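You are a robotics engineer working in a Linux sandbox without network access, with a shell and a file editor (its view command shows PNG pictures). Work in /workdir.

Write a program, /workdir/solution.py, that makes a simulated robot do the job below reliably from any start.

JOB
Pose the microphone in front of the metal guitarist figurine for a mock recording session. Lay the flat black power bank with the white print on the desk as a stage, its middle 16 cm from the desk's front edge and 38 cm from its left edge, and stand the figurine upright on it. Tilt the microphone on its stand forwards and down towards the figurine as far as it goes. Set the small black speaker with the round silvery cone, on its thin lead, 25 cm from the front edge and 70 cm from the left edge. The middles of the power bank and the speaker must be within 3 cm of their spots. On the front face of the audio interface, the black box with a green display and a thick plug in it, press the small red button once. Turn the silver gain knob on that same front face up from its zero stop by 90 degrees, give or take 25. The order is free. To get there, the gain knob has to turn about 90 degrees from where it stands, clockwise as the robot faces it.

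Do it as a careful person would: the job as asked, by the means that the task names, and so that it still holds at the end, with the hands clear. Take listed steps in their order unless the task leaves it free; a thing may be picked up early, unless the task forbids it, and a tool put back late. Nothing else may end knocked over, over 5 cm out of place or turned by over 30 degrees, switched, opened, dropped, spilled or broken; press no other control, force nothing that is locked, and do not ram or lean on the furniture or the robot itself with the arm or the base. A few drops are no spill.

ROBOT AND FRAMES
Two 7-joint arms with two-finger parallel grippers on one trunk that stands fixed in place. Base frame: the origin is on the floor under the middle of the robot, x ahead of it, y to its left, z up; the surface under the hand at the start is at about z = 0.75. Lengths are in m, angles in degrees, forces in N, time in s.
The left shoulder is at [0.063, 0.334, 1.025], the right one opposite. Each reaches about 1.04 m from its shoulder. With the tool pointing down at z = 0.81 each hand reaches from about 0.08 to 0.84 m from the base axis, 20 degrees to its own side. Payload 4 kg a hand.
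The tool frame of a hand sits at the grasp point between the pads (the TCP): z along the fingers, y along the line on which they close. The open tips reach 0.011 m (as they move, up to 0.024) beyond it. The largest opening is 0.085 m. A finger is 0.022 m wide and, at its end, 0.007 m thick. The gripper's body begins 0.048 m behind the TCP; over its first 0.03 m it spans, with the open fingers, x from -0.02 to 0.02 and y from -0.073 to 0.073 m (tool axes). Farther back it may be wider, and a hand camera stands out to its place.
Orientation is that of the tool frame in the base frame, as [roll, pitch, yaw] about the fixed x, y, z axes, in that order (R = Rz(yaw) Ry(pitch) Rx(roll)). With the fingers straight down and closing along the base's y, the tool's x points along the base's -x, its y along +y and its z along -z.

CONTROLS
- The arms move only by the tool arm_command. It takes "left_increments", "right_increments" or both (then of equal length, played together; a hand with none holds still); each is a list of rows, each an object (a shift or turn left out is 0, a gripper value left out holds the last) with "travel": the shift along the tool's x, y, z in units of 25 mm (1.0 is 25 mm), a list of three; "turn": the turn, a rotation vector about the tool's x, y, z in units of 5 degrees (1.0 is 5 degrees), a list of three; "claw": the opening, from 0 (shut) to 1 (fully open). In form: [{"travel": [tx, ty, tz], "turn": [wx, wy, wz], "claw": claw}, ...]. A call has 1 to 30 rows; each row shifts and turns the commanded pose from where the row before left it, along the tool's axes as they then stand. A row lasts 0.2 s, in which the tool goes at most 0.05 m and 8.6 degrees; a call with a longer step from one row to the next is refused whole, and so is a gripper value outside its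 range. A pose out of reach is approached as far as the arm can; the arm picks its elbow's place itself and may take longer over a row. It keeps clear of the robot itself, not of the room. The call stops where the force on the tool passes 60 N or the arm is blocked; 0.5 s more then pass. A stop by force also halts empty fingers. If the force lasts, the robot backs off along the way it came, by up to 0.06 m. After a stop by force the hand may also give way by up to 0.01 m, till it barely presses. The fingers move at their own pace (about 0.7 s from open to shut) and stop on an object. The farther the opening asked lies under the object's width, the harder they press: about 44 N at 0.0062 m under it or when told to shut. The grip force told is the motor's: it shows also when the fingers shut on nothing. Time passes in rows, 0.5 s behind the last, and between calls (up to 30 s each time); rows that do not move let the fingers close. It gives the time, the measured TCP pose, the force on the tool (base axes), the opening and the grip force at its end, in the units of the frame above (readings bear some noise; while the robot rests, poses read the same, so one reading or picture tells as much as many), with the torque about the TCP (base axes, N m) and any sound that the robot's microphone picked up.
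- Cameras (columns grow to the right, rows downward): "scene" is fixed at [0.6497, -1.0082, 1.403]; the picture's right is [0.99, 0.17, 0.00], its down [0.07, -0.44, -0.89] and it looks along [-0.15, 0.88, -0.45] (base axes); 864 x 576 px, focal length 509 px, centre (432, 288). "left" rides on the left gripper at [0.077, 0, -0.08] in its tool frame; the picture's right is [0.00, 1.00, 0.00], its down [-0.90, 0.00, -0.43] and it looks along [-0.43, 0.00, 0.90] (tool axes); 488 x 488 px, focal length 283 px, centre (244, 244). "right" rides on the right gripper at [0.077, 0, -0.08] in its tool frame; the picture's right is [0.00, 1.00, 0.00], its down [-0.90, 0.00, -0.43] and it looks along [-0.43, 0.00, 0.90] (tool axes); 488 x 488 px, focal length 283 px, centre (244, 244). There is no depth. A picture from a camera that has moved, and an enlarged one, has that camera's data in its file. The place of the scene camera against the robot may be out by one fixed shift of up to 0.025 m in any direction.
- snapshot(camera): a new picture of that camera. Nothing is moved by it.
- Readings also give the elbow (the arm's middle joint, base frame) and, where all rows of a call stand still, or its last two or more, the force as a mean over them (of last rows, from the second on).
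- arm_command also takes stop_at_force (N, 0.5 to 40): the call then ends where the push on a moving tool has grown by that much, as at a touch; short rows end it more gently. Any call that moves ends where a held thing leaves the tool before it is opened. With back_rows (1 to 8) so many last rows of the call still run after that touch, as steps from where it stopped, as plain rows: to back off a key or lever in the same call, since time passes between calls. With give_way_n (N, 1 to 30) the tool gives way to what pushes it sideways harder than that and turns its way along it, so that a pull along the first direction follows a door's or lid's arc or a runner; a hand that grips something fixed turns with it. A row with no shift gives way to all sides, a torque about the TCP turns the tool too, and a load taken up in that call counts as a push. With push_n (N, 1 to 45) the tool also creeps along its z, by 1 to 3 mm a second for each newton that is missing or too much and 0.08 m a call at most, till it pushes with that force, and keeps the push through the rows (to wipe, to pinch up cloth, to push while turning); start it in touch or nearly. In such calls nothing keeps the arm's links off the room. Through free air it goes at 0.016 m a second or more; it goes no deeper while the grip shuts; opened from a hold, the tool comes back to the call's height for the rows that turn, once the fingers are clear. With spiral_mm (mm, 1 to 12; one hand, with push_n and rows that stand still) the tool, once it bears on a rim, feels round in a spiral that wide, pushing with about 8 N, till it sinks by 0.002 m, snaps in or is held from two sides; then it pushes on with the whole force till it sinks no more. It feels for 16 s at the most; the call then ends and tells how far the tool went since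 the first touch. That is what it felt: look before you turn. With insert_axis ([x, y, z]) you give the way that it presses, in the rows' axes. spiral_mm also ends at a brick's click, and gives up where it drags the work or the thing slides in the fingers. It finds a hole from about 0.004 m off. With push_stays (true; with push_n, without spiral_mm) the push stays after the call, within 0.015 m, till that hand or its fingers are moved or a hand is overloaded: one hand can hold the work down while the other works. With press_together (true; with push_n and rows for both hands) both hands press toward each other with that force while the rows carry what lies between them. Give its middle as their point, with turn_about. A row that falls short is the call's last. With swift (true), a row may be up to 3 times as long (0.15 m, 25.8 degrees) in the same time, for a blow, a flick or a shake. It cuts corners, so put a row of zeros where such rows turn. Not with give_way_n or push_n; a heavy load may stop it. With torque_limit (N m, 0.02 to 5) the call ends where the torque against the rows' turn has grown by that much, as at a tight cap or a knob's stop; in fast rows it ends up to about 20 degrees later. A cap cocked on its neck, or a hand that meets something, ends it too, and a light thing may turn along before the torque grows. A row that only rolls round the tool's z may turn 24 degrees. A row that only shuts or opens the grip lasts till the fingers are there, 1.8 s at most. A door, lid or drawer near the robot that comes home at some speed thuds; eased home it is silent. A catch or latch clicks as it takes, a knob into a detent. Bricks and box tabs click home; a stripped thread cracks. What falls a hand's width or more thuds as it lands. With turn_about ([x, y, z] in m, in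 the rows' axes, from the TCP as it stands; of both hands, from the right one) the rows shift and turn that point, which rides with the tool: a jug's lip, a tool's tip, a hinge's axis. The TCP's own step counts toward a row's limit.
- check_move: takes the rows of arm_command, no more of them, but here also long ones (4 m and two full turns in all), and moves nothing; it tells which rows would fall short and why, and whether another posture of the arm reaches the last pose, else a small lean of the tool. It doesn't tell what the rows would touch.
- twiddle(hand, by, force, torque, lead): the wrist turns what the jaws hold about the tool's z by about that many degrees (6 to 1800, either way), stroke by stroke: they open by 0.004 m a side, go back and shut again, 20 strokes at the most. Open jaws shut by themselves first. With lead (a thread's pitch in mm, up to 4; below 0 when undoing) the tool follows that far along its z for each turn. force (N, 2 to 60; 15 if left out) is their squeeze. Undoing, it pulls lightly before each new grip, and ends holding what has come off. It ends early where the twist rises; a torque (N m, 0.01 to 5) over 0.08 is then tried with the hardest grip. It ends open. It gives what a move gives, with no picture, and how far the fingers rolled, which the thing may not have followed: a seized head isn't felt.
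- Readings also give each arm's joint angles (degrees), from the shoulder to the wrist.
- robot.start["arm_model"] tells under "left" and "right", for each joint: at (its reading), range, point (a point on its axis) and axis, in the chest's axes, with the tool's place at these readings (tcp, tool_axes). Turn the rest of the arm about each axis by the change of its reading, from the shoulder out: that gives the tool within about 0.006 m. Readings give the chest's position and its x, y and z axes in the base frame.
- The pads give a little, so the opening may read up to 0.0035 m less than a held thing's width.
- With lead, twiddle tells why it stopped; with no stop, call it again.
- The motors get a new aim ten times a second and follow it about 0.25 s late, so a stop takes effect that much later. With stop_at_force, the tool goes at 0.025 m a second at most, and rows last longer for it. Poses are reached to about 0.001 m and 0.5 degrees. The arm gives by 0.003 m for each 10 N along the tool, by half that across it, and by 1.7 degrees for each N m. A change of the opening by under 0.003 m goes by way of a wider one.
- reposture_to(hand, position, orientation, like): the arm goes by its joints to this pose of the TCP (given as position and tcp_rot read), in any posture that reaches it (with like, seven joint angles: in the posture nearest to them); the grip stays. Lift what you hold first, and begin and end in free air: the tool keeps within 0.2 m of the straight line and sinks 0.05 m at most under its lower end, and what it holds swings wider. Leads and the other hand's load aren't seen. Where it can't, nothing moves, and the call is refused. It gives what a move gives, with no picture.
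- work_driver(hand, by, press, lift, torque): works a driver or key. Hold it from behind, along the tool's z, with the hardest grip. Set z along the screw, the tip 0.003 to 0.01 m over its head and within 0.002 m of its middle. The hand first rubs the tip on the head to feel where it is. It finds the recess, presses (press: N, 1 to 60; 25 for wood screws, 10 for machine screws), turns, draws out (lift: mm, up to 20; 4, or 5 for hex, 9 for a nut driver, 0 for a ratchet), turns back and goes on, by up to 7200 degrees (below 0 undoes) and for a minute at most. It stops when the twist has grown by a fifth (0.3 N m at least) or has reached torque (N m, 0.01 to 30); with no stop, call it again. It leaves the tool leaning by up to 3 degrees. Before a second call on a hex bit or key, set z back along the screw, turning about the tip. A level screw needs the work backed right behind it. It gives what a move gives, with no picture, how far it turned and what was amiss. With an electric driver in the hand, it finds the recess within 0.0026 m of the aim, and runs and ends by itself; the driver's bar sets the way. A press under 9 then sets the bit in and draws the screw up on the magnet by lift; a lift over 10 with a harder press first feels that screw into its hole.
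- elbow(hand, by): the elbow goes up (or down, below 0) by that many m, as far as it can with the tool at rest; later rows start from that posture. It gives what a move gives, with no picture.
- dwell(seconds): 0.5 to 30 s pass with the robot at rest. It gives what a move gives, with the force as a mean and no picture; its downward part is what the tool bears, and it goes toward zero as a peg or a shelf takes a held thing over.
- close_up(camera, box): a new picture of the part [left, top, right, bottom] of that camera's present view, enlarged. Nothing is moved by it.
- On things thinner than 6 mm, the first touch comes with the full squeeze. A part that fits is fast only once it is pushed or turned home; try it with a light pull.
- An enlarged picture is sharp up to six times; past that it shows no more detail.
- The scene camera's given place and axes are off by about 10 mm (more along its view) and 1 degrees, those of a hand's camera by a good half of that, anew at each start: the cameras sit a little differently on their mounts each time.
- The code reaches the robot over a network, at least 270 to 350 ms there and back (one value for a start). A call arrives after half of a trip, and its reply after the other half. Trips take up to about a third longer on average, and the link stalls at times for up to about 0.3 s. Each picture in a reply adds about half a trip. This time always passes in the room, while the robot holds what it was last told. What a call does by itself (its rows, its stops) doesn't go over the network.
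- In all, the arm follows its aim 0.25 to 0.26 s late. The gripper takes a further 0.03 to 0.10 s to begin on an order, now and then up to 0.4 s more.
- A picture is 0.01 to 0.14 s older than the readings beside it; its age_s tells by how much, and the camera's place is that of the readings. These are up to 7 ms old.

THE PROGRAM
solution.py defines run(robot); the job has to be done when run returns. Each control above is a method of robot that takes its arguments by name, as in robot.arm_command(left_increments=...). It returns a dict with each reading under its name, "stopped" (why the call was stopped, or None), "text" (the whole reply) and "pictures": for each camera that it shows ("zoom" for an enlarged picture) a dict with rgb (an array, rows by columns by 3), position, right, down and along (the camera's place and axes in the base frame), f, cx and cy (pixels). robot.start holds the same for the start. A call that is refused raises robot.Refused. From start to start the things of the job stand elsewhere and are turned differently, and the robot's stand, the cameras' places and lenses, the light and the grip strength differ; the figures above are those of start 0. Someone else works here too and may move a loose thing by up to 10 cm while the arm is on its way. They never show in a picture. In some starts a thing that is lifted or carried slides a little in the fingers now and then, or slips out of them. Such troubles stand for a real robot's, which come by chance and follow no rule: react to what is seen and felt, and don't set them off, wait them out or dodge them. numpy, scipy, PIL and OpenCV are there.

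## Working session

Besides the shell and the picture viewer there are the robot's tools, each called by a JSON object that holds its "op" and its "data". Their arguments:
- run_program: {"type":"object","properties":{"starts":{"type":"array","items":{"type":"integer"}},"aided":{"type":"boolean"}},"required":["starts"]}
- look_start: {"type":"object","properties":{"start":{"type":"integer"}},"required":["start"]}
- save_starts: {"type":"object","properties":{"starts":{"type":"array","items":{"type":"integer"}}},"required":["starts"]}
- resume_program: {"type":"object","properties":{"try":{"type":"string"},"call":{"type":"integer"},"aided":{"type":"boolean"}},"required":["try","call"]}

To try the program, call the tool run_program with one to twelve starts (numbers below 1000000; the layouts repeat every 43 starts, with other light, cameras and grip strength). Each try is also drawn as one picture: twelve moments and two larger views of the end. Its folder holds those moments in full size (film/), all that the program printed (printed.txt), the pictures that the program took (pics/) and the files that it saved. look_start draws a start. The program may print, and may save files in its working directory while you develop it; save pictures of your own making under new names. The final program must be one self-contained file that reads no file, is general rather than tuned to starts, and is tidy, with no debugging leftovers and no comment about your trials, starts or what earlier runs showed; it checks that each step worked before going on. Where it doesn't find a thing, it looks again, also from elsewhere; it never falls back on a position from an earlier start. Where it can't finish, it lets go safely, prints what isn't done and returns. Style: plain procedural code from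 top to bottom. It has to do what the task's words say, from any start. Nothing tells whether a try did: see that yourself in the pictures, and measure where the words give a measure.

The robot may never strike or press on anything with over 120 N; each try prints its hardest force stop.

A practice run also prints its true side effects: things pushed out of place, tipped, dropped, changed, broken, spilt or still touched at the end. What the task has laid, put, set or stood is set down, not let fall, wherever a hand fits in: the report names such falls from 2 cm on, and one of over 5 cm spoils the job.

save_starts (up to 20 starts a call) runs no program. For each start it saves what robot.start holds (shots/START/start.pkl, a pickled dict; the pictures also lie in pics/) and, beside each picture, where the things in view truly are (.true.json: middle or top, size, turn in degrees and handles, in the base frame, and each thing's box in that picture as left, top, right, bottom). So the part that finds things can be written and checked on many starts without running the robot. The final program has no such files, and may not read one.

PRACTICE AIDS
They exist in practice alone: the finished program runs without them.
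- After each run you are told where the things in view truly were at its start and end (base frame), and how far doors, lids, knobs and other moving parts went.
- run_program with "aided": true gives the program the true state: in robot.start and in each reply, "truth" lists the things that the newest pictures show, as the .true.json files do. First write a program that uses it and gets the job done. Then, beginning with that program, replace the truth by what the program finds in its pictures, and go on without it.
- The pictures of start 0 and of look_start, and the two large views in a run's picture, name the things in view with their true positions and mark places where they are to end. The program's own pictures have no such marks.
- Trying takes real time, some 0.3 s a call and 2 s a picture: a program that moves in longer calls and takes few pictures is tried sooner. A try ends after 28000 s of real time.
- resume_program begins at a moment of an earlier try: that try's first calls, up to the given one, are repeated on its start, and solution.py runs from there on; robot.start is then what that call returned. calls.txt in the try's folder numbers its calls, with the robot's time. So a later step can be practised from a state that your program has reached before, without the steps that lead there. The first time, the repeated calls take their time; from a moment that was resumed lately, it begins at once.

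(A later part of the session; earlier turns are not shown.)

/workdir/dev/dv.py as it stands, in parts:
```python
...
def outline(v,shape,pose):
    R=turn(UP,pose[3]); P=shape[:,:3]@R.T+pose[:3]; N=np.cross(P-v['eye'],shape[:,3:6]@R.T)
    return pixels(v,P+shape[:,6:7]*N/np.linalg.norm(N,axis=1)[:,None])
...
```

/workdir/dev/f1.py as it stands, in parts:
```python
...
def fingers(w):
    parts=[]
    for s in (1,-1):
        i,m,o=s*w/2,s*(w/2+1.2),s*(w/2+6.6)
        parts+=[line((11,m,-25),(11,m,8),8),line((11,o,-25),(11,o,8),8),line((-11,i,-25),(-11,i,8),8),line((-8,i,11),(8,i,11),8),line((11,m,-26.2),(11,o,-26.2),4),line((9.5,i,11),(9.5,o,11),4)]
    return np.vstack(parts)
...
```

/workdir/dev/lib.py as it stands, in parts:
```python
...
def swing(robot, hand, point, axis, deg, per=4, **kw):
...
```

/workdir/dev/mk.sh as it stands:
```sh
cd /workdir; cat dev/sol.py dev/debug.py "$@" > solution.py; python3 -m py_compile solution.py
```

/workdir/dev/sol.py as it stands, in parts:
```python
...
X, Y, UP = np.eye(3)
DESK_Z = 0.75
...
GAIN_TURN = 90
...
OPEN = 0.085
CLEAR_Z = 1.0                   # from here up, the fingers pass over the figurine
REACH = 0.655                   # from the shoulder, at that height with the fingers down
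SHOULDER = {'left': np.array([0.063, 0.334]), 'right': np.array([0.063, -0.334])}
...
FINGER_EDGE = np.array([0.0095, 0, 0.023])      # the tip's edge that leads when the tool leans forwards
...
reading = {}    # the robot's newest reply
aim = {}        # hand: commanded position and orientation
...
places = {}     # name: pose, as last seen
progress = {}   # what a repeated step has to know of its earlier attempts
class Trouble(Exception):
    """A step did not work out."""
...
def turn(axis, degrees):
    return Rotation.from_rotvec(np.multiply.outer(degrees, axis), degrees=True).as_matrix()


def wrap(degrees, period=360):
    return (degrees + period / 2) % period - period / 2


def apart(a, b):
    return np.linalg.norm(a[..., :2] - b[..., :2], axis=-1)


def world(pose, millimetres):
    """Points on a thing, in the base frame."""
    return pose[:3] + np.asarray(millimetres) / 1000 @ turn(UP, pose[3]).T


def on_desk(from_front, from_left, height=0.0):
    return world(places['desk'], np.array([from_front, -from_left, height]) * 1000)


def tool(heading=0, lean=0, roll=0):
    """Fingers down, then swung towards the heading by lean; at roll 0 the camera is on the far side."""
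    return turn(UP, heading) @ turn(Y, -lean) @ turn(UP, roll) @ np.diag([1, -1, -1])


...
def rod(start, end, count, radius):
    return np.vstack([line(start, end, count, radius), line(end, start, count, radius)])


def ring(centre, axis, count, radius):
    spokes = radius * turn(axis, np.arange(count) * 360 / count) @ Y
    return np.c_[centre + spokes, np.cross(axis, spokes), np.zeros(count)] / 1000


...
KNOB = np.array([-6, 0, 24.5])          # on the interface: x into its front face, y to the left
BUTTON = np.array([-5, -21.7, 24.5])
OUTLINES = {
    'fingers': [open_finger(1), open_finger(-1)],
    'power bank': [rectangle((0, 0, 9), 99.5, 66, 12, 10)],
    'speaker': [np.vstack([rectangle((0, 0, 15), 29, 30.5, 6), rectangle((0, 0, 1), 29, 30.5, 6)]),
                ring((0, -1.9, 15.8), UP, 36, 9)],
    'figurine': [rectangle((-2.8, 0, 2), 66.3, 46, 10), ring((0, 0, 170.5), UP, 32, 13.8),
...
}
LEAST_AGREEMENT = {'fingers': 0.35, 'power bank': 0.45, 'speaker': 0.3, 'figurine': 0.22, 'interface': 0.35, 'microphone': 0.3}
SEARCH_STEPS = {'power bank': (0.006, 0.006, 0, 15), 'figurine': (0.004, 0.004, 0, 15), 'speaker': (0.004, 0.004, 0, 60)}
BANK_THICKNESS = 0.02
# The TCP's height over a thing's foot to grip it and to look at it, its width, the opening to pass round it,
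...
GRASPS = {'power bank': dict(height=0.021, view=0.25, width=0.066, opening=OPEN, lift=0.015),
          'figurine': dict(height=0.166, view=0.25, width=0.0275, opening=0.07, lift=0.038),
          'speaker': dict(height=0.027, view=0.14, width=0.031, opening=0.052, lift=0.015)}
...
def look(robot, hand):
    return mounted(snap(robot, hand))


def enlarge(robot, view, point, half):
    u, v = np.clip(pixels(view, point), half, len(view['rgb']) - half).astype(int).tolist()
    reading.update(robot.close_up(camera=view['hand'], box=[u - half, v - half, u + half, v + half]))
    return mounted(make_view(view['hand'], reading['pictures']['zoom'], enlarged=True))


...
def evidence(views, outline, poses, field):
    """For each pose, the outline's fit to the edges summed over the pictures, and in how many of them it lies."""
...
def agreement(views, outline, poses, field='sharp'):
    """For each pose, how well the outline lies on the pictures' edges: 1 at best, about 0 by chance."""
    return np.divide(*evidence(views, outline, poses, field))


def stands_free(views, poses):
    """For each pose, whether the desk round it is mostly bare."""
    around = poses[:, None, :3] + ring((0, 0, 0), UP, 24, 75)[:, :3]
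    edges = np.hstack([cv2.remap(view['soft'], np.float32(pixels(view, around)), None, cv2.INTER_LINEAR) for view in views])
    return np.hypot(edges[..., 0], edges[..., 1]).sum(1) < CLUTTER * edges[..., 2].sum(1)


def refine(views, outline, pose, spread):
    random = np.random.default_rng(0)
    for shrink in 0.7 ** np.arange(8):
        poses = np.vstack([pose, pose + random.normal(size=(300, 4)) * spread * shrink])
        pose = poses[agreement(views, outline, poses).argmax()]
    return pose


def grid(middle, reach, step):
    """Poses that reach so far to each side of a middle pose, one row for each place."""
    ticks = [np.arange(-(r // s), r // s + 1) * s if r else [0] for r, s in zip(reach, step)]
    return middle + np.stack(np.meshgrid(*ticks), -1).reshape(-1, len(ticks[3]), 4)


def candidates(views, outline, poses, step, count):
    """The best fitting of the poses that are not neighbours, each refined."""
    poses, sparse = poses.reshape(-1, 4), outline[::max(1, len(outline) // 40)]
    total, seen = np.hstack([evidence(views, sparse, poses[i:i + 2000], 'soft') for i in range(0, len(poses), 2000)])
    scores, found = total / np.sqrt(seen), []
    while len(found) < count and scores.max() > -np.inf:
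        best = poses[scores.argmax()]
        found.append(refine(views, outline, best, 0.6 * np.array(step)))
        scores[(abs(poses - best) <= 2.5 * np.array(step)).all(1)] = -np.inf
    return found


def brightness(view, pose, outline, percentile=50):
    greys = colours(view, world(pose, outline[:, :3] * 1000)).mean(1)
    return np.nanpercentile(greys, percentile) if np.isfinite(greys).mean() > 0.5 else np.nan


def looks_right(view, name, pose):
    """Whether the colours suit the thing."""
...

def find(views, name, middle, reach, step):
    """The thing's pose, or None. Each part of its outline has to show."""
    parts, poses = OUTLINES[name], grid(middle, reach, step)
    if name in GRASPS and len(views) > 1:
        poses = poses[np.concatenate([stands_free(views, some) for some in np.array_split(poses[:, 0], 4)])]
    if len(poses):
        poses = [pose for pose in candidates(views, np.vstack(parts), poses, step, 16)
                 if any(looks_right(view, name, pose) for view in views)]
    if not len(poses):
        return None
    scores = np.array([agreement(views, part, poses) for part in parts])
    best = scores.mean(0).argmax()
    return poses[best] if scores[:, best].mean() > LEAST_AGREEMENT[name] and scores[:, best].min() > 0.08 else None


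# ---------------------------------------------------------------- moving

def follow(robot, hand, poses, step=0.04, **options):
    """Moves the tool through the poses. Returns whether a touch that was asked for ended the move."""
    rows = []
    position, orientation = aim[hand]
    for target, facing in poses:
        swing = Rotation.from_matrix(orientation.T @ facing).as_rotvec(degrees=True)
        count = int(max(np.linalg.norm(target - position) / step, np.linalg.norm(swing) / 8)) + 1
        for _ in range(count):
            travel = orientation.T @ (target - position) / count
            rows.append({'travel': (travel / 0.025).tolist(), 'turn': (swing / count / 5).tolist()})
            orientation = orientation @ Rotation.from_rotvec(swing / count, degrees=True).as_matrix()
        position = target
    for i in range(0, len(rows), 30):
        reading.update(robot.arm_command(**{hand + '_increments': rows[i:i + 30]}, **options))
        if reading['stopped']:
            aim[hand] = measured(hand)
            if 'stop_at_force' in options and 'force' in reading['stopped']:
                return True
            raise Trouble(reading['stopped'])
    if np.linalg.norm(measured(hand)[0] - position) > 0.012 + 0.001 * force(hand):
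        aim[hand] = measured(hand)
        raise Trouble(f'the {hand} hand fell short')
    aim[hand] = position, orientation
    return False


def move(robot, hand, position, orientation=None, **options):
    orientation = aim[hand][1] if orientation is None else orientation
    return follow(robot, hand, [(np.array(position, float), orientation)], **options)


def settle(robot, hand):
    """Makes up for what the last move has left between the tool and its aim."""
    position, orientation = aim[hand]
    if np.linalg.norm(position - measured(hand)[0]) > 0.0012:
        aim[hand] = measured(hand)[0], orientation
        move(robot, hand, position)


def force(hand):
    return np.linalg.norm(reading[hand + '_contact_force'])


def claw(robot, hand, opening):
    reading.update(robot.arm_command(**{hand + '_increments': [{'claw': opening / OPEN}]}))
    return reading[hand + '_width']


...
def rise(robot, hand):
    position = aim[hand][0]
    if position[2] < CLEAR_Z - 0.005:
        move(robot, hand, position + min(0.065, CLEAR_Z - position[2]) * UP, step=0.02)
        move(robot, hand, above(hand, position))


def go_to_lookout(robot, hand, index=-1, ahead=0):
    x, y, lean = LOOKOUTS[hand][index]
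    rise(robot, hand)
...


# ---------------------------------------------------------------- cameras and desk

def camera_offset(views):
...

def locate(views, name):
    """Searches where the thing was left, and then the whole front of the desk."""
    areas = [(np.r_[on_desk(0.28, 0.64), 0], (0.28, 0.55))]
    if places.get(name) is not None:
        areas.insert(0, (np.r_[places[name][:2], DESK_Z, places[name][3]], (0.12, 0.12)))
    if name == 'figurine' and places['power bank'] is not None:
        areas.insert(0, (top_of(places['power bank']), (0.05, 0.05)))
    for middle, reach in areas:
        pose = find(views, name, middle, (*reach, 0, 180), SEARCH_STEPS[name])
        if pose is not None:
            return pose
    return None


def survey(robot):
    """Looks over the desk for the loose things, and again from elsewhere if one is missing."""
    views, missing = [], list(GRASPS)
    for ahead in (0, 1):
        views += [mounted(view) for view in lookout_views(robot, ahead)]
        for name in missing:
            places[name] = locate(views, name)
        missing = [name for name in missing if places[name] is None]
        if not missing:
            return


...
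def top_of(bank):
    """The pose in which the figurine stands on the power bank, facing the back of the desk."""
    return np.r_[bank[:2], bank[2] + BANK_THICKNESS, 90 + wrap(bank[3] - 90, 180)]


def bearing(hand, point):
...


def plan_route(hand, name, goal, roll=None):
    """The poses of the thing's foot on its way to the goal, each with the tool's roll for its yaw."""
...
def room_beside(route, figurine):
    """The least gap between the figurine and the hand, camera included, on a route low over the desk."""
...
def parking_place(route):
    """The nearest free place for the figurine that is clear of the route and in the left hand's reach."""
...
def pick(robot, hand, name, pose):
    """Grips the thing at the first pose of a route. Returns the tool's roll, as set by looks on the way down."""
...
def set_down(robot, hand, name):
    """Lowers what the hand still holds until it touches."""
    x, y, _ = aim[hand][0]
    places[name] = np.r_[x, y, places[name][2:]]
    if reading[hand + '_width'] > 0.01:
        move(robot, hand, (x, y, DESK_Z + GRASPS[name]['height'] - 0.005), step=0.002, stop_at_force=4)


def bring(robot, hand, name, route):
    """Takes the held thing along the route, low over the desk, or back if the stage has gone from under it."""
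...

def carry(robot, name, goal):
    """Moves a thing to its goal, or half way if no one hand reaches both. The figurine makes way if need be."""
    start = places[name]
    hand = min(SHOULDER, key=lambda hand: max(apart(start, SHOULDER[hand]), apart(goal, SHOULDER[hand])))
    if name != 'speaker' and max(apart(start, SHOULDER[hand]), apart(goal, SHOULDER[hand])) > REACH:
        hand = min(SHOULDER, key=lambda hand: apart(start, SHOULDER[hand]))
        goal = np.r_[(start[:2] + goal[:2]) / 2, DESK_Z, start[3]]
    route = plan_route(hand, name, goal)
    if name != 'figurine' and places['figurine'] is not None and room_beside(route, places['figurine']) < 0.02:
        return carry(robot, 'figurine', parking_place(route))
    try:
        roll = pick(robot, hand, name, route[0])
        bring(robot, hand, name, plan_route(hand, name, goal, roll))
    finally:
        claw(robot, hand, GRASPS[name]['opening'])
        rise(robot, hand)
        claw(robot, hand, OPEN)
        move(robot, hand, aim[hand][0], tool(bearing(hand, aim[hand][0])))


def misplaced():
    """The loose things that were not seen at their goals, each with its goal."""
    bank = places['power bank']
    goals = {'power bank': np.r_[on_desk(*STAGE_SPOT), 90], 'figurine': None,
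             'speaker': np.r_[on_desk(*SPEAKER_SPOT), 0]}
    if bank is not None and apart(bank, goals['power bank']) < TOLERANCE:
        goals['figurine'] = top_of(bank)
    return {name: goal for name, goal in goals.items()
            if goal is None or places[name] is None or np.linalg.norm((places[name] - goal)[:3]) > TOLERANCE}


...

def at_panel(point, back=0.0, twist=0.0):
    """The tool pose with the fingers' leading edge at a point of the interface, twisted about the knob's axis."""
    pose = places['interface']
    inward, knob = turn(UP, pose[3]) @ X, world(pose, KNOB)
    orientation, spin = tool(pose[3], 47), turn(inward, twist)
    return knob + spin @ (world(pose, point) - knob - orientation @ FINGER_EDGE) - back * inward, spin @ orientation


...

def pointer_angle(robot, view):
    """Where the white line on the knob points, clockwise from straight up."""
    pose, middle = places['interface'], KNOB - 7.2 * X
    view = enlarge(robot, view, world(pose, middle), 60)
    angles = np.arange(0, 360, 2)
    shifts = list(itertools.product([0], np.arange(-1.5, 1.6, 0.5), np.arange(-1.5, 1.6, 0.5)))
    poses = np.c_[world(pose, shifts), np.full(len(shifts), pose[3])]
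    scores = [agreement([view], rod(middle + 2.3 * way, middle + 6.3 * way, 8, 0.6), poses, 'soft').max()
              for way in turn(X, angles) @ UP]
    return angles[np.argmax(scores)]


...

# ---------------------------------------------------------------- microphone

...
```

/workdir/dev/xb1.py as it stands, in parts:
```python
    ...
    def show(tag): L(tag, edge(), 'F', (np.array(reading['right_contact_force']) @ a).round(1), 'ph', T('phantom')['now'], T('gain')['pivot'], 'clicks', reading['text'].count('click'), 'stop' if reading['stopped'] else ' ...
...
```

```bash
cd /workdir; python3 - <<'EOF'
s=open('dev/sol.py').read()
def between(a,b,new):
    global s
    i=s.index(a); j=s.index(b,i); s=s[:i]+new+s[j:]
def rep(a,b):
    global s
    assert s.count(a)==1,(a,s.count(a)); s=s.replace(a,b)
between("def grid(","def brightness(",'''def grid(middle, reach, step):
    """Poses that reach so far to each side of a middle pose, one row for each place."""
    ticks = [np.arange(-(r // s), r // s + 1) * s if r else [0] for r, s in zip(reach, step)]
    return middle + np.stack(np.meshgrid(*ticks), -1).reshape(-1, len(ticks[3]), 4)


def candidates(views, outline, poses, step, count):
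    """The best fitting of the poses that are not neighbours, each refined."""
    poses, sparse = poses.reshape(-1, 4), outline[::max(1, len(outline) // 40)]
    scores = np.hstack([[]] + [certainty(views, sparse, poses[i:i + 2000], 'soft') for i in range(0, len(poses), 2000)])
    found = []
    while len(found) < count and np.isfinite(scores).any():
        best = poses[scores.argmax()]
        found.append(refine(views, outline, best, 0.6 * np.array(step)))
        scores[(abs(poses - best) <= 2.5 * np.array(step)).all(1)] = -np.inf
    return found


''')
rep('''def stands_free(''','''def certainty(views, outline, poses, field='sharp'):
    """The agreement, counting for more where several pictures share it."""
    total, seen = evidence(views, outline, poses, field)
    return total / np.sqrt(seen)


def stands_free(''')
between("def find(","# ---------------------------------------------------------------- moving",'''def best_pose(views, name, poses, step):
    """The thing's pose, searched for among those of a grid, or None. Each part of its outline has to show."""
    parts = OUTLINES[name]
    poses = [pose for pose in candidates(views, np.vstack(parts), poses, step, 16)
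             if all(agreement(views, part, pose)[0] > least for part, least in zip(parts, LEAST_AGREEMENT[name]))
             and any(looks_right(view, name, pose) for view in views)]
    return max(poses, key=lambda pose: sum(certainty(views, part, pose)[0] for part in parts), default=None)


def find(views, name, middle, reach, step):
    return best_pose(views, name, grid(middle, reach, step), step)


''')
between("LEAST_AGREEMENT =","BANK_THICKNESS",'''LEAST_AGREEMENT = {'fingers': (0.3, 0.3), 'power bank': (0.35,), 'speaker': (0.08, 0.65), 'figurine': (0.1, 0.2, 0.08),
                   'interface': (0.4, 0.3, 0.2), 'microphone': (0.35, 0.25)}
''')
between("def locate(","def survey(",'''def locate(views, name):
    """Searches the bare desk for a thing; the figurine may stand on the power bank too."""
    step = {'power bank': (0.006, 0.006, 0, 16), 'figurine': (0.004, 0.004, 0, 18), 'speaker': (0.004, 0.004, 0, 60)}[name]
    poses = grid(np.r_[on_desk(0.28, 0.64), 0], (0.28, 0.55, 0, 90 if name == 'power bank' else 180), step)
    poses = np.vstack([some[stands_free(views, some[:, 0])] for some in np.array_split(poses, 4)])
    if name == 'figurine' and places['power bank'] is not None:
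        poses = np.vstack([poses, grid(top_of(places['power bank']), (0.05, 0.05, 0, 180), step)])
    return best_pose(views, name, poses, step)


''')
rep('''    x, y, _ = aim[hand][0]
    places[name] = np.r_[x, y, places[name][2:]]
    if reading[hand + '_width'] > 0.01:
''','''    if reading[hand + '_width'] > 0.01:
        x, y, _ = aim[hand][0]
''')
between("def carry(","def misplaced(",'''def carry(robot, name, goal):
    """Moves a thing to its goal, or half way if the left hand does not reach it. The figurine makes way first."""
    start = places[name]
    hand = 'right' if name == 'speaker' else 'left'
    if hand == 'left' and apart(start, SHOULDER[hand]) > REACH:
        hand, goal = 'right', np.r_[(start[:2] + goal[:2]) / 2, DESK_Z, start[3]]
    route = plan_route(hand, name, goal)
    if name != 'figurine' and places['figurine'] is not None and room_beside(route, places['figurine']) < 0.02:
        return carry(robot, 'figurine', parking_place(route))
    try:
        roll = pick(robot, hand, name, route[0])
        bring(robot, hand, name, plan_route(hand, name, goal, roll))
    finally:
        claw(robot, hand, GRASPS[name]['opening'])
        go_home(robot, hand)


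''')
rep('''# ---------------------------------------------------------------- cameras and desk
''','''def go_home(robot, hand):
    """Takes the hand up and back to where it waits, open and with the elbow high."""
    rise(robot, hand)
    move(robot, hand, aim[hand][0], tool(bearing(hand, aim[hand][0])))
    go_to_lookout(robot, hand)
    claw(robot, hand, OPEN)


# ---------------------------------------------------------------- cameras and desk
''')
rep("> 0.012 + 0.001 * force(hand)","> 0.02 + 0.001 * force(hand)")
between("def at_panel(","def pointer_angle(",'''def at_panel(point, twist=0.0):
    """The tool pose with the fingers' leading edge at a point of the interface, twisted about the knob's axis.

    The tool leans forwards no more than the reach calls for, which keeps the wrist bent and steady."""
    pose = places['interface']
    knob, spin = world(pose, KNOB), turn(turn(UP, pose[3]) @ X, twist)
    orientation = tool(pose[3], np.interp(apart(knob, SHOULDER['right']), (0.8, 0.98), (31, 48)))
    return knob + spin @ (world(pose, point) - knob - orientation @ FINGER_EDGE), spin @ orientation


def look_at_panel(robot):
    """Draws back to look at the interface. Returns an enlarged view of its knob and button."""
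    move(robot, 'right', *at_panel(KNOB + (-90, 0, 80)), step=0.025)
    view = look(robot, 'right')
    views = [enlarge(robot, view, world(places['interface'], (20, 3, 35)), 115)]
    pose = find(views, 'interface', places['interface'], (0.024, 0.024, 0, 12), (0.002, 0.002, 0, 3))
    if pose is None:
        raise Trouble('the interface is not where it was')
    places['interface'] = pose
    return enlarge(robot, view, world(pose, (KNOB + BUTTON) / 2), 42)


def locate_interface(robot):
    views = []
    for from_left in (0.72, 0.9, 0.6):
        move(robot, 'right', on_desk(0.38, from_left, 0.3), tool(0, 34))
        views.append(look(robot, 'right'))
        pose = find(views, 'interface', np.r_[on_desk(0.58, 0.7), 0], (0.25, 0.4, 0, 48), (0.005, 0.005, 0, 8))
        if pose is not None:
            places['interface'] = pose
            return
    raise Trouble('the interface is not in sight')


def leave_panel(robot):
    position, orientation = aim['right']
    if position[2] < CLEAR_Z:
        move(robot, 'right', position - 0.04 * orientation[:, 2], step=0.01)
        move(robot, 'right', np.r_[position[:2] - 0.15 * orientation[:2, 2], CLEAR_Z + 0.04])
    go_to_lookout(robot, 'right')
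    claw(robot, 'right', OPEN)


''')
between("def pointer_angle(","# ---------------------------------------------------------------- microphone",'''def pointer_angle(view):
    """Where the white line on the knob points, clockwise from straight up."""
    pose, middle = places['interface'], KNOB - 7.2 * X
    angles = np.arange(0, 360, 2)
    shifts = list(itertools.product([0], np.arange(-1.5, 1.6, 0.25), np.arange(-3, 3.1, 0.5)))
    poses = np.c_[world(pose, shifts), np.full(len(shifts), pose[3])]
    scores = [agreement([view], rod(middle + 2.3 * way, middle + 6.3 * way, 8, 0.6), poses, 'soft').max()
              for way in turn(X, angles) @ UP]
    return angles[np.argmax(scores)]


def twist_knob(robot, degrees):
    """Turns the knob in short strokes, as the desk leaves the hand little room to swing."""
    grip = KNOB + (1, 0, 1)
    strokes = int(np.ceil(abs(degrees) / 31))
    twists = 8 + np.linspace(-0.5, 0.5, 7) * degrees / strokes
    claw(robot, 'right', 0.024)
    move(robot, 'right', *at_panel(grip - 18 * X, twists[0]), step=0.015)
    settle(robot, 'right')
    if move(robot, 'right', *at_panel(grip, twists[0]), step=0.003, stop_at_force=4):
        raise Trouble('the fingers met something beside the knob')
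    for _ in range(strokes):
        settle(robot, 'right')
        try:
            if abs(claw(robot, 'right', 0.012) - 0.015) > 0.002:
                raise Trouble('the knob is not between the fingers')
            follow(robot, 'right', [at_panel(grip, twist) for twist in twists[1:]])
        finally:
            claw(robot, 'right', 0.023)
        follow(robot, 'right', [at_panel(grip, twist) for twist in twists[-2::-1]])
    move(robot, 'right', *at_panel(grip - 18 * X, twists[0]), step=0.006)


def turn_gain_up(robot):
    try:
        locate_interface(robot)
        for _ in range(4):
            pointer = pointer_angle(look_at_panel(robot))
            missing = wrap(progress.setdefault('zero', pointer) + GAIN_TURN - pointer)
            if abs(missing) < 14:
                return
            twist_knob(robot, missing)
        raise Trouble('the knob does not follow the fingers')
    finally:
        leave_panel(robot)


def button_is_lit(view):
    return brightness(view, places['interface'], ring(BUTTON + X, X, 12, 1.5)) > 110


def tap_button(robot):
    """Goes a little deeper each time until the button clicks: a shove would make the light box bounce on the fingers."""
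    claw(robot, 'right', 0)
    move(robot, 'right', *at_panel(BUTTON - 15 * X), step=0.015)
    settle(robot, 'right')
    move(robot, 'right', *at_panel(BUTTON - 5 * X), step=0.005)
    settle(robot, 'right')
    for depth in np.arange(0.5, 7, 0.5):
        follow(robot, 'right', [at_panel(BUTTON + x * X) for x in (depth - 2.5, depth, depth, -5)])
        if 'click' in reading['text']:
            break


def press_button(robot):
    try:
        locate_interface(robot)
        lit = button_is_lit(look_at_panel(robot))
        if lit == progress.setdefault('lit', lit):
            tap_button(robot)
            if button_is_lit(look_at_panel(robot)) == lit:
                raise Trouble("the button's light has not changed")
    finally:
        leave_panel(robot)


''')
rep("BUTTON = np.array([-5, -21.7, 24.5])","BUTTON = np.array([-5, -21.7, 24])")
open('dev/sol.py','w').write(s)
EOF
sh dev/mk.sh
```

```text
(no output)
```

{"op": "run_program", "data": {"starts": [0,11,18,13,6], "aided": true}}

```text
start 0: the program crashed; ended at 398 s after 192 calls; force stops 0; side effects: none; picture: runs/015_start0/film.png
truly, at the start (base frame, m): power bank middle [0.405, -0.089, 0.76], turned -90.0 degrees; desk front strip top [0.405, -0.35, 0.75], turned -90.0 degrees; guitarist figurine middle [0.363, -0.19, 0.839], turned 5.0 degrees; microphone middle [0.806, 0.145, 1.135], turned to -20.0 degrees (shut -25.0, open 25.0); gain knob middle [0.891, -0.153, 0.774], turned to 0.0 degrees (shut 0.0, open 270.0); small speaker middle [0.639, -0.478, 0.758], turned -139.0 degrees
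truly, at the end (base frame, m): power bank middle [0.421, 0.135, 0.76], turned -180.0 degrees; desk front strip top [0.405, -0.35, 0.75], turned -90.0 degrees; guitarist figurine middle [0.426, 0.142, 0.859], turned 65.0 degrees; microphone middle [0.806, 0.145, 1.135], turned to -20.0 degrees (shut -25.0, open 25.0); phantom power button middle [0.898, -0.173, 0.774], slid to -0.0 (shut 0.0, open 0.003); gain knob middle [0.891, -0.152, 0.774], turned to 88.8 degrees (shut 0.0, open 270.0); small speaker middle [0.513, -0.184, 0.758], turned -139.0 degrees; white wiring sheet middle [0.67, 0.238, 0.814], its own corners [[0.563, 0.308, 0.82], [0.64, 0.118, 0.78], [0.778, 0.17, 0.798], [0.699, 0.359, 0.846]], 100% lying open; left alt key middle [0.72, -0.382, 0.775], slid to -0.0 (shut 0.0, open 0.004); white test notes sheet middle [0.646, 0.196, 0.802], its own corners [[0.54, 0.268, 0.806], [0.614, 0.074, 0.778], [0.753, 0.126, 0.785], [0.677, 0.316, 0.836]], 100% lying open; system key middle [0.717, -0.359, 0.775], slid to -0.0 (shut 0.0, open 0.004); left control key middle [0.715, -0.335, 0.775], slid to -0.0 (shut 0.0, open 0.004); microphone lead middle [0.806, 0.189, 0.959]; space key middle [0.729, -0.453, 0.775], slid to -0.0 (shut 0.0, open 0.004); z key middle [0.738, -0.373, 0.775], slid to -0.0 (shut 0.0, open 0.004); x key middle [0.741, -0.392, 0.775], slid to -0.0 (shut 0.0, open 0.004)
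truly, parts that move: microphone turns from -25 (shut) to 25 (open) degrees: -20 at the start, -20 to -20 on the way, -20 at the end; gain knob turns from 0 (shut) to 270 (open) degrees: 0 at the start, 0 to 88.8 on the way, 88.8 at the end; head thumb screw turns from 0 (shut) to 180 (open) degrees: 0 at the start, 0 to 0 on the way, 0 at the end; microphone pole slides from 0 (shut) to 60 (open) mm: -0 at the start, -0 to -0 on the way, -0 at the end; mute button slides from 0 (shut) to 3 (open) mm: -0 at the start, -0 to -0 on the way, -0 at the end; left alt key slides from 0 (shut) to 4 (open) mm: -0 at the start, -0 to -0 on the way, -0 at the end; system key slides from 0 (shut) to 4 (open) mm: -0 at the start, -0 to -0 on the way, -0 at the end; left control key slides from 0 (shut) to 4 (open) mm: -0 at the start, -0 to -0 on the way, -0 at the end
Trouble in turn gain up: the interface is not where it was
Traceback (most recent call last):
numpy._core._exceptions._UFuncOutputCastingError: Cannot cast ufunc 'multiply' output from dtype('float64') to dtype('bool') with casting rule 'same_kind'

During handling of the above exception, another exception occurred:

Traceback (most recent call last):
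  File "solution.py", line 901, in run
    _run(_Robot(robot))
    ~~~~^^^^^^^^^^^^^^^
  File "solution.py", line 850, in run
    troubles = {step: attempt(robot, step) for step in steps}
                      ~~~~~~~^^^^^^^^^^^^^
  File "solution.py", line 835, in attempt
    return step(robot)
  File "solution.py", line 751, in press_button
    lit = button_is_lit(look_at_panel(robot))
  File "solution.py", line 876, in g
    r = f(*a, **k); L('   ', f.__name__.upper(), np.round(r, 4).tolist() if r is not None else r); return r
                                                 ~~~~~~~~^^^^^^
numpy._core._exceptions._UFuncOutputCastingError: Cannot cast ufunc 'multiply' output from dtype('float64') to dtype('bool') with casting rule 'same_kind'

start 11: the program crashed; ended at 360 s after 178 calls; force stops 0; side effects: none; picture: runs/015_start11/film.png
truly, at the start (base frame, m): power bank middle [0.381, 0.024, 0.76], turned -90.0 degrees; desk front strip top [0.355, -0.3, 0.75], turned -90.0 degrees; guitarist figurine middle [0.366, -0.099, 0.839], turned 2.0 degrees; microphone middle [0.756, 0.195, 1.135], turned to -20.0 degrees (shut -25.0, open 25.0); phantom power button middle [0.849, -0.124, 0.774], slid to -0.0 (shut 0.0, open 0.003); gain knob middle [0.841, -0.103, 0.774], turned to 0.0 degrees (shut 0.0, open 270.0); small speaker middle [0.519, -0.159, 0.758], turned -173.0 degrees
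truly, at the end (base frame, m): power bank middle [0.365, 0.177, 0.76], turned -162.0 degrees; desk front strip top [0.355, -0.3, 0.75], turned -90.0 degrees; guitarist figurine middle [0.365, 0.189, 0.859], turned 83.0 degrees; microphone middle [0.756, 0.195, 1.135], turned to -20.0 degrees (shut -25.0, open 25.0); phantom power button middle [0.848, -0.125, 0.774], slid to -0.0 (shut 0.0, open 0.003); gain knob middle [0.84, -0.104, 0.774], turned to 88.7 degrees (shut 0.0, open 270.0); small speaker middle [0.46, -0.137, 0.758], turned -172.0 degrees; microphone lead middle [0.756, 0.239, 0.959]; white wiring sheet middle [0.62, 0.288, 0.814], its own corners [[0.513, 0.358, 0.82], [0.59, 0.168, 0.78], [0.728, 0.22, 0.798], [0.649, 0.409, 0.846]], 100% lying open; head thumb screw middle [0.772, 0.178, 1.03], turned to 0.0 degrees (shut 0.0, open 180.0); white test notes sheet middle [0.596, 0.246, 0.802], its own corners [[0.49, 0.318, 0.806], [0.565, 0.124, 0.778], [0.703, 0.176, 0.785], [0.627, 0.366, 0.836]], 100% lying open; microphone pole middle [0.769, 0.2, 0.952], slid to -0.0 (shut 0.0, open 0.06); orange paper sheet middle [0.688, 0.301, 0.819], its own corners [[0.579, 0.367, 0.834], [0.661, 0.18, 0.785], [0.798, 0.235, 0.803], [0.715, 0.422, 0.85]], 100% lying open; space key middle [0.679, -0.403, 0.775], slid to -0.0 (shut 0.0, open 0.004); red tin lid middle [0.604, 0.267, 0.77], turned -72.0 degrees; left alt key middle [0.67, -0.332, 0.775], slid to -0.0 (shut 0.0, open 0.004)
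truly, parts that move: microphone turns from -25 (shut) to 25 (open) degrees: -20 at the start, -20 to -20 on the way, -20 at the end; phantom power button slides from 0 (shut) to 3 (open) mm: -0 at the start, -0 to -0 on the way, -0 at the end; gain knob turns from 0 (shut) to 270 (open) degrees: 0 at the start, 0 to 88.7 on the way, 88.7 at the end; head thumb screw turns from 0 (shut) to 180 (open) degrees: 0 at the start, 0 to 0 on the way, 0 at the end; microphone pole slides from 0 (shut) to 60 (open) mm: -0 at the start, -0 to -0 on the way, -0 at the end; mute button slides from 0 (shut) to 3 (open) mm: -0 at the start, -0 to -0 on the way, -0 at the end; space key slides from 0 (shut) to 4 (open) mm: -0 at the start, -0 to -0 on the way, -0 at the end; left alt key slides from 0 (shut) to 4 (open) mm: -0 at the start, -0 to -0 on the way, -0 at the end
Traceback (most recent call last):
numpy._core._exceptions._UFuncOutputCastingError: Cannot cast ufunc 'multiply' output from dtype('float64') to dtype('bool') with casting rule 'same_kind'

During handling of the above exception, another exception occurred:

Traceback (most recent call last):
  File "solution.py", line 901, in run
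    _run(_Robot(robot))
    ~~~~^^^^^^^^^^^^^^^
  File "solution.py", line 850, in run
    troubles = {step: attempt(robot, step) for step in steps}
                      ~~~~~~~^^^^^^^^^^^^^
  File "solution.py", line 835, in attempt
    return step(robot)
  File "solution.py", line 751, in press_button
    lit = button_is_lit(look_at_panel(robot))
  File "solution.py", line 876, in g
    r = f(*a, **k); L('   ', f.__name__.upper(), np.round(r, 4).tolist() if r is not None else r); return r
                                                 ~~~~~~~~^^^^^^
numpy._core._exceptions._UFuncOutputCastingError: Cannot cast ufunc 'multiply' output from dtype('float64') to dtype('bool') with casting rule 'same_kind'

start 18: the program crashed; ended at 294 s after 150 calls; force stops 0; side effects: none; picture: runs/015_start18/film.png
truly, at the start (base frame, m): power bank middle [0.42, 0.07, 0.76], turned -90.0 degrees; desk front strip top [0.455, -0.35, 0.75], turned -90.0 degrees; guitarist figurine middle [0.447, -0.178, 0.839], turned -76.0 degrees; microphone middle [0.856, 0.145, 1.135], turned to -20.0 degrees (shut -25.0, open 25.0); phantom power button middle [0.949, -0.174, 0.774], slid to -0.0 (shut 0.0, open 0.003); gain knob middle [0.941, -0.153, 0.774], turned to 0.0 degrees (shut 0.0, open 270.0); small speaker middle [0.735, -0.18, 0.758], turned 30.0 degrees
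truly, at the end (base frame, m): power bank middle [0.47, 0.135, 0.76], turned 180.0 degrees; desk front strip top [0.455, -0.35, 0.75], turned -90.0 degrees; guitarist figurine middle [0.475, 0.141, 0.859], turned 66.0 degrees; microphone middle [0.856, 0.145, 1.135], turned to -20.0 degrees (shut -25.0, open 25.0); phantom power button middle [0.948, -0.173, 0.774], slid to -0.0 (shut 0.0, open 0.003); gain knob middle [0.94, -0.152, 0.774], turned to 88.9 degrees (shut 0.0, open 270.0); small speaker middle [0.56, -0.187, 0.758], turned 32.0 degrees; white wiring sheet middle [0.72, 0.238, 0.814], its own corners [[0.613, 0.308, 0.82], [0.69, 0.118, 0.78], [0.828, 0.17, 0.798], [0.749, 0.359, 0.846]], 100% lying open; stubby screwdriver middle [0.65, -0.56, 0.766], turned 20.0 degrees; white test notes sheet middle [0.696, 0.196, 0.802], its own corners [[0.59, 0.268, 0.806], [0.664, 0.074, 0.778], [0.803, 0.126, 0.785], [0.727, 0.316, 0.836]], 100% lying open; left alt key middle [0.77, -0.382, 0.775], slid to -0.0 (shut 0.0, open 0.004); system key middle [0.767, -0.359, 0.775], slid to -0.0 (shut 0.0, open 0.004); left control key middle [0.765, -0.335, 0.775], slid to -0.0 (shut 0.0, open 0.004); space key middle [0.779, -0.453, 0.775], slid to -0.0 (shut 0.0, open 0.004); z key middle [0.788, -0.373, 0.775], slid to -0.0 (shut 0.0, open 0.004); x key middle [0.791, -0.392, 0.775], slid to -0.0 (shut 0.0, open 0.004)
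truly, parts that move: microphone turns from -25 (shut) to 25 (open) degrees: -20 at the start, -20 to -20 on the way, -20 at the end; phantom power button slides from 0 (shut) to 3 (open) mm: -0 at the start, -0 to -0 on the way, -0 at the end; gain knob turns from 0 (shut) to 270 (open) degrees: 0 at the start, 0 to 89 on the way, 88.9 at the end; mute button slides from 0 (shut) to 3 (open) mm: -0 at the start, -0 to -0 on the way, -0 at the end; head thumb screw turns from 0 (shut) to 180 (open) degrees: 0 at the start, 0 to 0 on the way, 0 at the end; left alt key slides from 0 (shut) to 4 (open) mm: -0 at the start, -0 to -0 on the way, -0 at the end; system key slides from 0 (shut) to 4 (open) mm: -0 at the start, -0 to -0 on the way, -0 at the end; left control key slides from 0 (shut) to 4 (open) mm: -0 at the start, -0 to -0 on the way, -0 at the end
Traceback (most recent call last):
numpy._core._exceptions._UFuncOutputCastingError: Cannot cast ufunc 'multiply' output from dtype('float64') to dtype('bool') with casting rule 'same_kind'

During handling of the above exception, another exception occurred:

Traceback (most recent call last):
  File "solution.py", line 901, in run
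    _run(_Robot(robot))
    ~~~~^^^^^^^^^^^^^^^
  File "solution.py", line 850, in run
    troubles = {step: attempt(robot, step) for step in steps}
                      ~~~~~~~^^^^^^^^^^^^^
  File "solution.py", line 835, in attempt
    return step(robot)
  File "solution.py", line 751, in press_button
    lit = button_is_lit(look_at_panel(robot))
  File "solution.py", line 876, in g
    r = f(*a, **k); L('   ', f.__name__.upper(), np.round(r, 4).tolist() if r is not None else r); return r
                                                 ~~~~~~~~^^^^^^
numpy._core._exceptions._UFuncOutputCastingError: Cannot cast ufunc 'multiply' output from dtype('float64') to dtype('bool') with casting rule 'same_kind'

start 13: the program crashed; ended at 397 s after 202 calls; force stops 0; side effects: none; picture: runs/015_start13/film.png
truly, at the start (base frame, m): power bank middle [0.4, 0.149, 0.76], turned -90.0 degrees; desk front strip top [0.405, -0.25, 0.75], turned -90.0 degrees; guitarist figurine middle [0.396, 0.041, 0.839], turned -48.0 degrees; microphone middle [0.806, 0.245, 1.135], turned to -20.0 degrees (shut -25.0, open 25.0); gain knob middle [0.891, -0.053, 0.774], turned to 0.0 degrees (shut 0.0, open 270.0); small speaker middle [0.57, -0.339, 0.758], turned 7.0 degrees
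truly, at the end (base frame, m): power bank middle [0.421, 0.233, 0.76], turned -180.0 degrees; desk front strip top [0.405, -0.25, 0.75], turned -90.0 degrees; guitarist figurine middle [0.426, 0.241, 0.859], turned 66.0 degrees; microphone middle [0.806, 0.245, 1.135], turned to -20.0 degrees (shut -25.0, open 25.0); phantom power button middle [0.898, -0.074, 0.774], slid to -0.0 (shut 0.0, open 0.003); gain knob middle [0.89, -0.053, 0.774], turned to 84.3 degrees (shut 0.0, open 270.0); small speaker middle [0.509, -0.086, 0.758], turned 7.0 degrees; white test notes sheet middle [0.646, 0.296, 0.802], its own corners [[0.54, 0.368, 0.806], [0.615, 0.174, 0.778], [0.753, 0.226, 0.785], [0.677, 0.416, 0.836]], 100% lying open; white wiring sheet middle [0.67, 0.338, 0.814], its own corners [[0.563, 0.408, 0.82], [0.64, 0.218, 0.78], [0.778, 0.27, 0.798], [0.699, 0.459, 0.846]], 100% lying open; stubby screwdriver middle [0.6, -0.46, 0.766], turned 20.0 degrees; microphone lead middle [0.806, 0.289, 0.959]; head thumb screw middle [0.822, 0.228, 1.03], turned to 0.0 degrees (shut 0.0, open 180.0); microphone pole middle [0.819, 0.25, 0.952], slid to -0.0 (shut 0.0, open 0.06); mute box lead middle [0.693, 0.217, 0.816]; space key middle [0.729, -0.353, 0.775], slid to -0.0 (shut 0.0, open 0.004); red tin lid middle [0.654, 0.317, 0.77], turned -72.0 degrees
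truly, parts that move: microphone turns from -25 (shut) to 25 (open) degrees: -20 at the start, -20 to -20 on the way, -20 at the end; gain knob turns from 0 (shut) to 270 (open) degrees: 0 at the start, 0 to 84.3 on the way, 84.3 at the end; head thumb screw turns from 0 (shut) to 180 (open) degrees: 0 at the start, 0 to 0 on the way, 0 at the end; microphone pole slides from 0 (shut) to 60 (open) mm: -0 at the start, -0 to -0 on the way, -0 at the end; mute button slides from 0 (shut) to 3 (open) mm: -0 at the start, -0 to -0 on the way, -0 at the end; space key slides from 0 (shut) to 4 (open) mm: -0 at the start, -0 to -0 on the way, -0 at the end; right alt key slides from 0 (shut) to 4 (open) mm: -0 at the start, -0 to -0 on the way, -0 at the end; function key slides from 0 (shut) to 4 (open) mm: -0 at the start, -0 to -0 on the way, -0 at the end
Trouble in arrange things: stopped in row 8 (left hand): the held thing left the tool; the commanded pose is now the measured one
Traceback (most recent call last):
numpy._core._exceptions._UFuncOutputCastingError: Cannot cast ufunc 'multiply' output from dtype('float64') to dtype('bool') with casting rule 'same_kind'

During handling of the above exception, another exception occurred:

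Traceback (most recent call last):
  File "solution.py", line 901, in run
    _run(_Robot(robot))
    ~~~~^^^^^^^^^^^^^^^
  File "solution.py", line 850, in run
    troubles = {step: attempt(robot, step) for step in steps}
                      ~~~~~~~^^^^^^^^^^^^^
  File "solution.py", line 835, in attempt
    return step(robot)
  File "solution.py", line 751, in press_button
    lit = button_is_lit(look_at_panel(robot))
  File "solution.py", line 876, in g
    r = f(*a, **k); L('   ', f.__name__.upper(), np.round(r, 4).tolist() if r is not None else r); return r
                                                 ~~~~~~~~^^^^^^
numpy._core._exceptions._UFuncOutputCastingError: Cannot cast ufunc 'multiply' output from dtype('float64') to dtype('bool') with casting rule 'same_kind'

start 6: the program ran to its end; ended at 586 s after 298 calls; force stops 0; side effects: none; picture: runs/015_start6/film.png
truly, at the start (base frame, m): power bank middle [0.403, -0.016, 0.76], turned -90.0 degrees; desk front strip top [0.405, -0.3, 0.75], turned -90.0 degrees; guitarist figurine middle [0.43, -0.147, 0.839], turned -124.0 degrees; microphone middle [0.806, 0.195, 1.135], turned to -20.0 degrees (shut -25.0, open 25.0); phantom power button middle [0.899, -0.124, 0.774], slid to -0.0 (shut 0.0, open 0.003); gain knob middle [0.891, -0.103, 0.774], turned to 0.0 degrees (shut 0.0, open 270.0); small speaker middle [0.68, -0.197, 0.758], turned 145.0 degrees
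truly, at the end (base frame, m): power bank middle [0.421, 0.183, 0.76], turned -180.0 degrees; desk front strip top [0.405, -0.3, 0.75], turned -90.0 degrees; guitarist figurine middle [0.423, 0.191, 0.859], turned 65.0 degrees; microphone middle [0.758, 0.18, 1.103], turned to 25.0 degrees (shut -25.0, open 25.0); phantom power button middle [0.898, -0.124, 0.774], slid to -0.0 (shut 0.0, open 0.003); gain knob middle [0.89, -0.103, 0.774], turned to 82.3 degrees (shut 0.0, open 270.0); small speaker middle [0.511, -0.135, 0.758], turned 146.0 degrees; white wiring sheet middle [0.67, 0.288, 0.814], its own corners [[0.563, 0.358, 0.82], [0.64, 0.168, 0.78], [0.778, 0.22, 0.798], [0.699, 0.409, 0.846]], 100% lying open; white test notes sheet middle [0.646, 0.246, 0.802], its own corners [[0.54, 0.318, 0.806], [0.615, 0.124, 0.778], [0.753, 0.176, 0.785], [0.677, 0.366, 0.836]], 100% lying open; microphone lead middle [0.814, 0.242, 0.968]; stubby screwdriver middle [0.6, -0.51, 0.766], turned 20.0 degrees; head thumb screw middle [0.822, 0.178, 1.03], turned to 0.0 degrees (shut 0.0, open 180.0); space key middle [0.729, -0.403, 0.775], slid to -0.0 (shut 0.0, open 0.004); left alt key middle [0.72, -0.332, 0.775], slid to -0.0 (shut 0.0, open 0.004); system key middle [0.717, -0.309, 0.775], slid to -0.0 (shut 0.0, open 0.004); v key middle [0.745, -0.379, 0.775], slid to -0.0 (shut 0.0, open 0.004)
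truly, parts that move: microphone turns from -25 (shut) to 25 (open) degrees: -20 at the start, -20 to 25 on the way, 25 at the end; phantom power button slides from 0 (shut) to 3 (open) mm: -0 at the start, -0 to -0 on the way, -0 at the end; gain knob turns from 0 (shut) to 270 (open) degrees: 0 at the start, 0 to 82.7 on the way, 82.3 at the end; head thumb screw turns from 0 (shut) to 180 (open) degrees: 0 at the start, 0 to 0 on the way, 0 at the end; microphone pole slides from 0 (shut) to 60 (open) mm: -0 at the start, -0 to -0 on the way, -0 at the end; mute button slides from 0 (shut) to 3 (open) mm: -0 at the start, -0 to -0 on the way, -0 at the end; system key slides from 0 (shut) to 4 (open) mm: -0 at the start, -0 to -0 on the way, -0 at the end; left control key slides from 0 (shut) to 4 (open) mm: -0 at the start, -0 to -0 on the way, -0 at the end
Trouble in turn gain up: the interface is not where it was
Trouble in turn gain up: the interface is not where it was
Trouble in turn gain up: the interface is not where it was
Trouble in press button: the interface is not where it was
Trouble in press button: the interface is not where it was
Trouble in press button: the interface is not where it was
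Trouble in press button: the interface is not where it was
Not done: press button: the interface is not where it was
```

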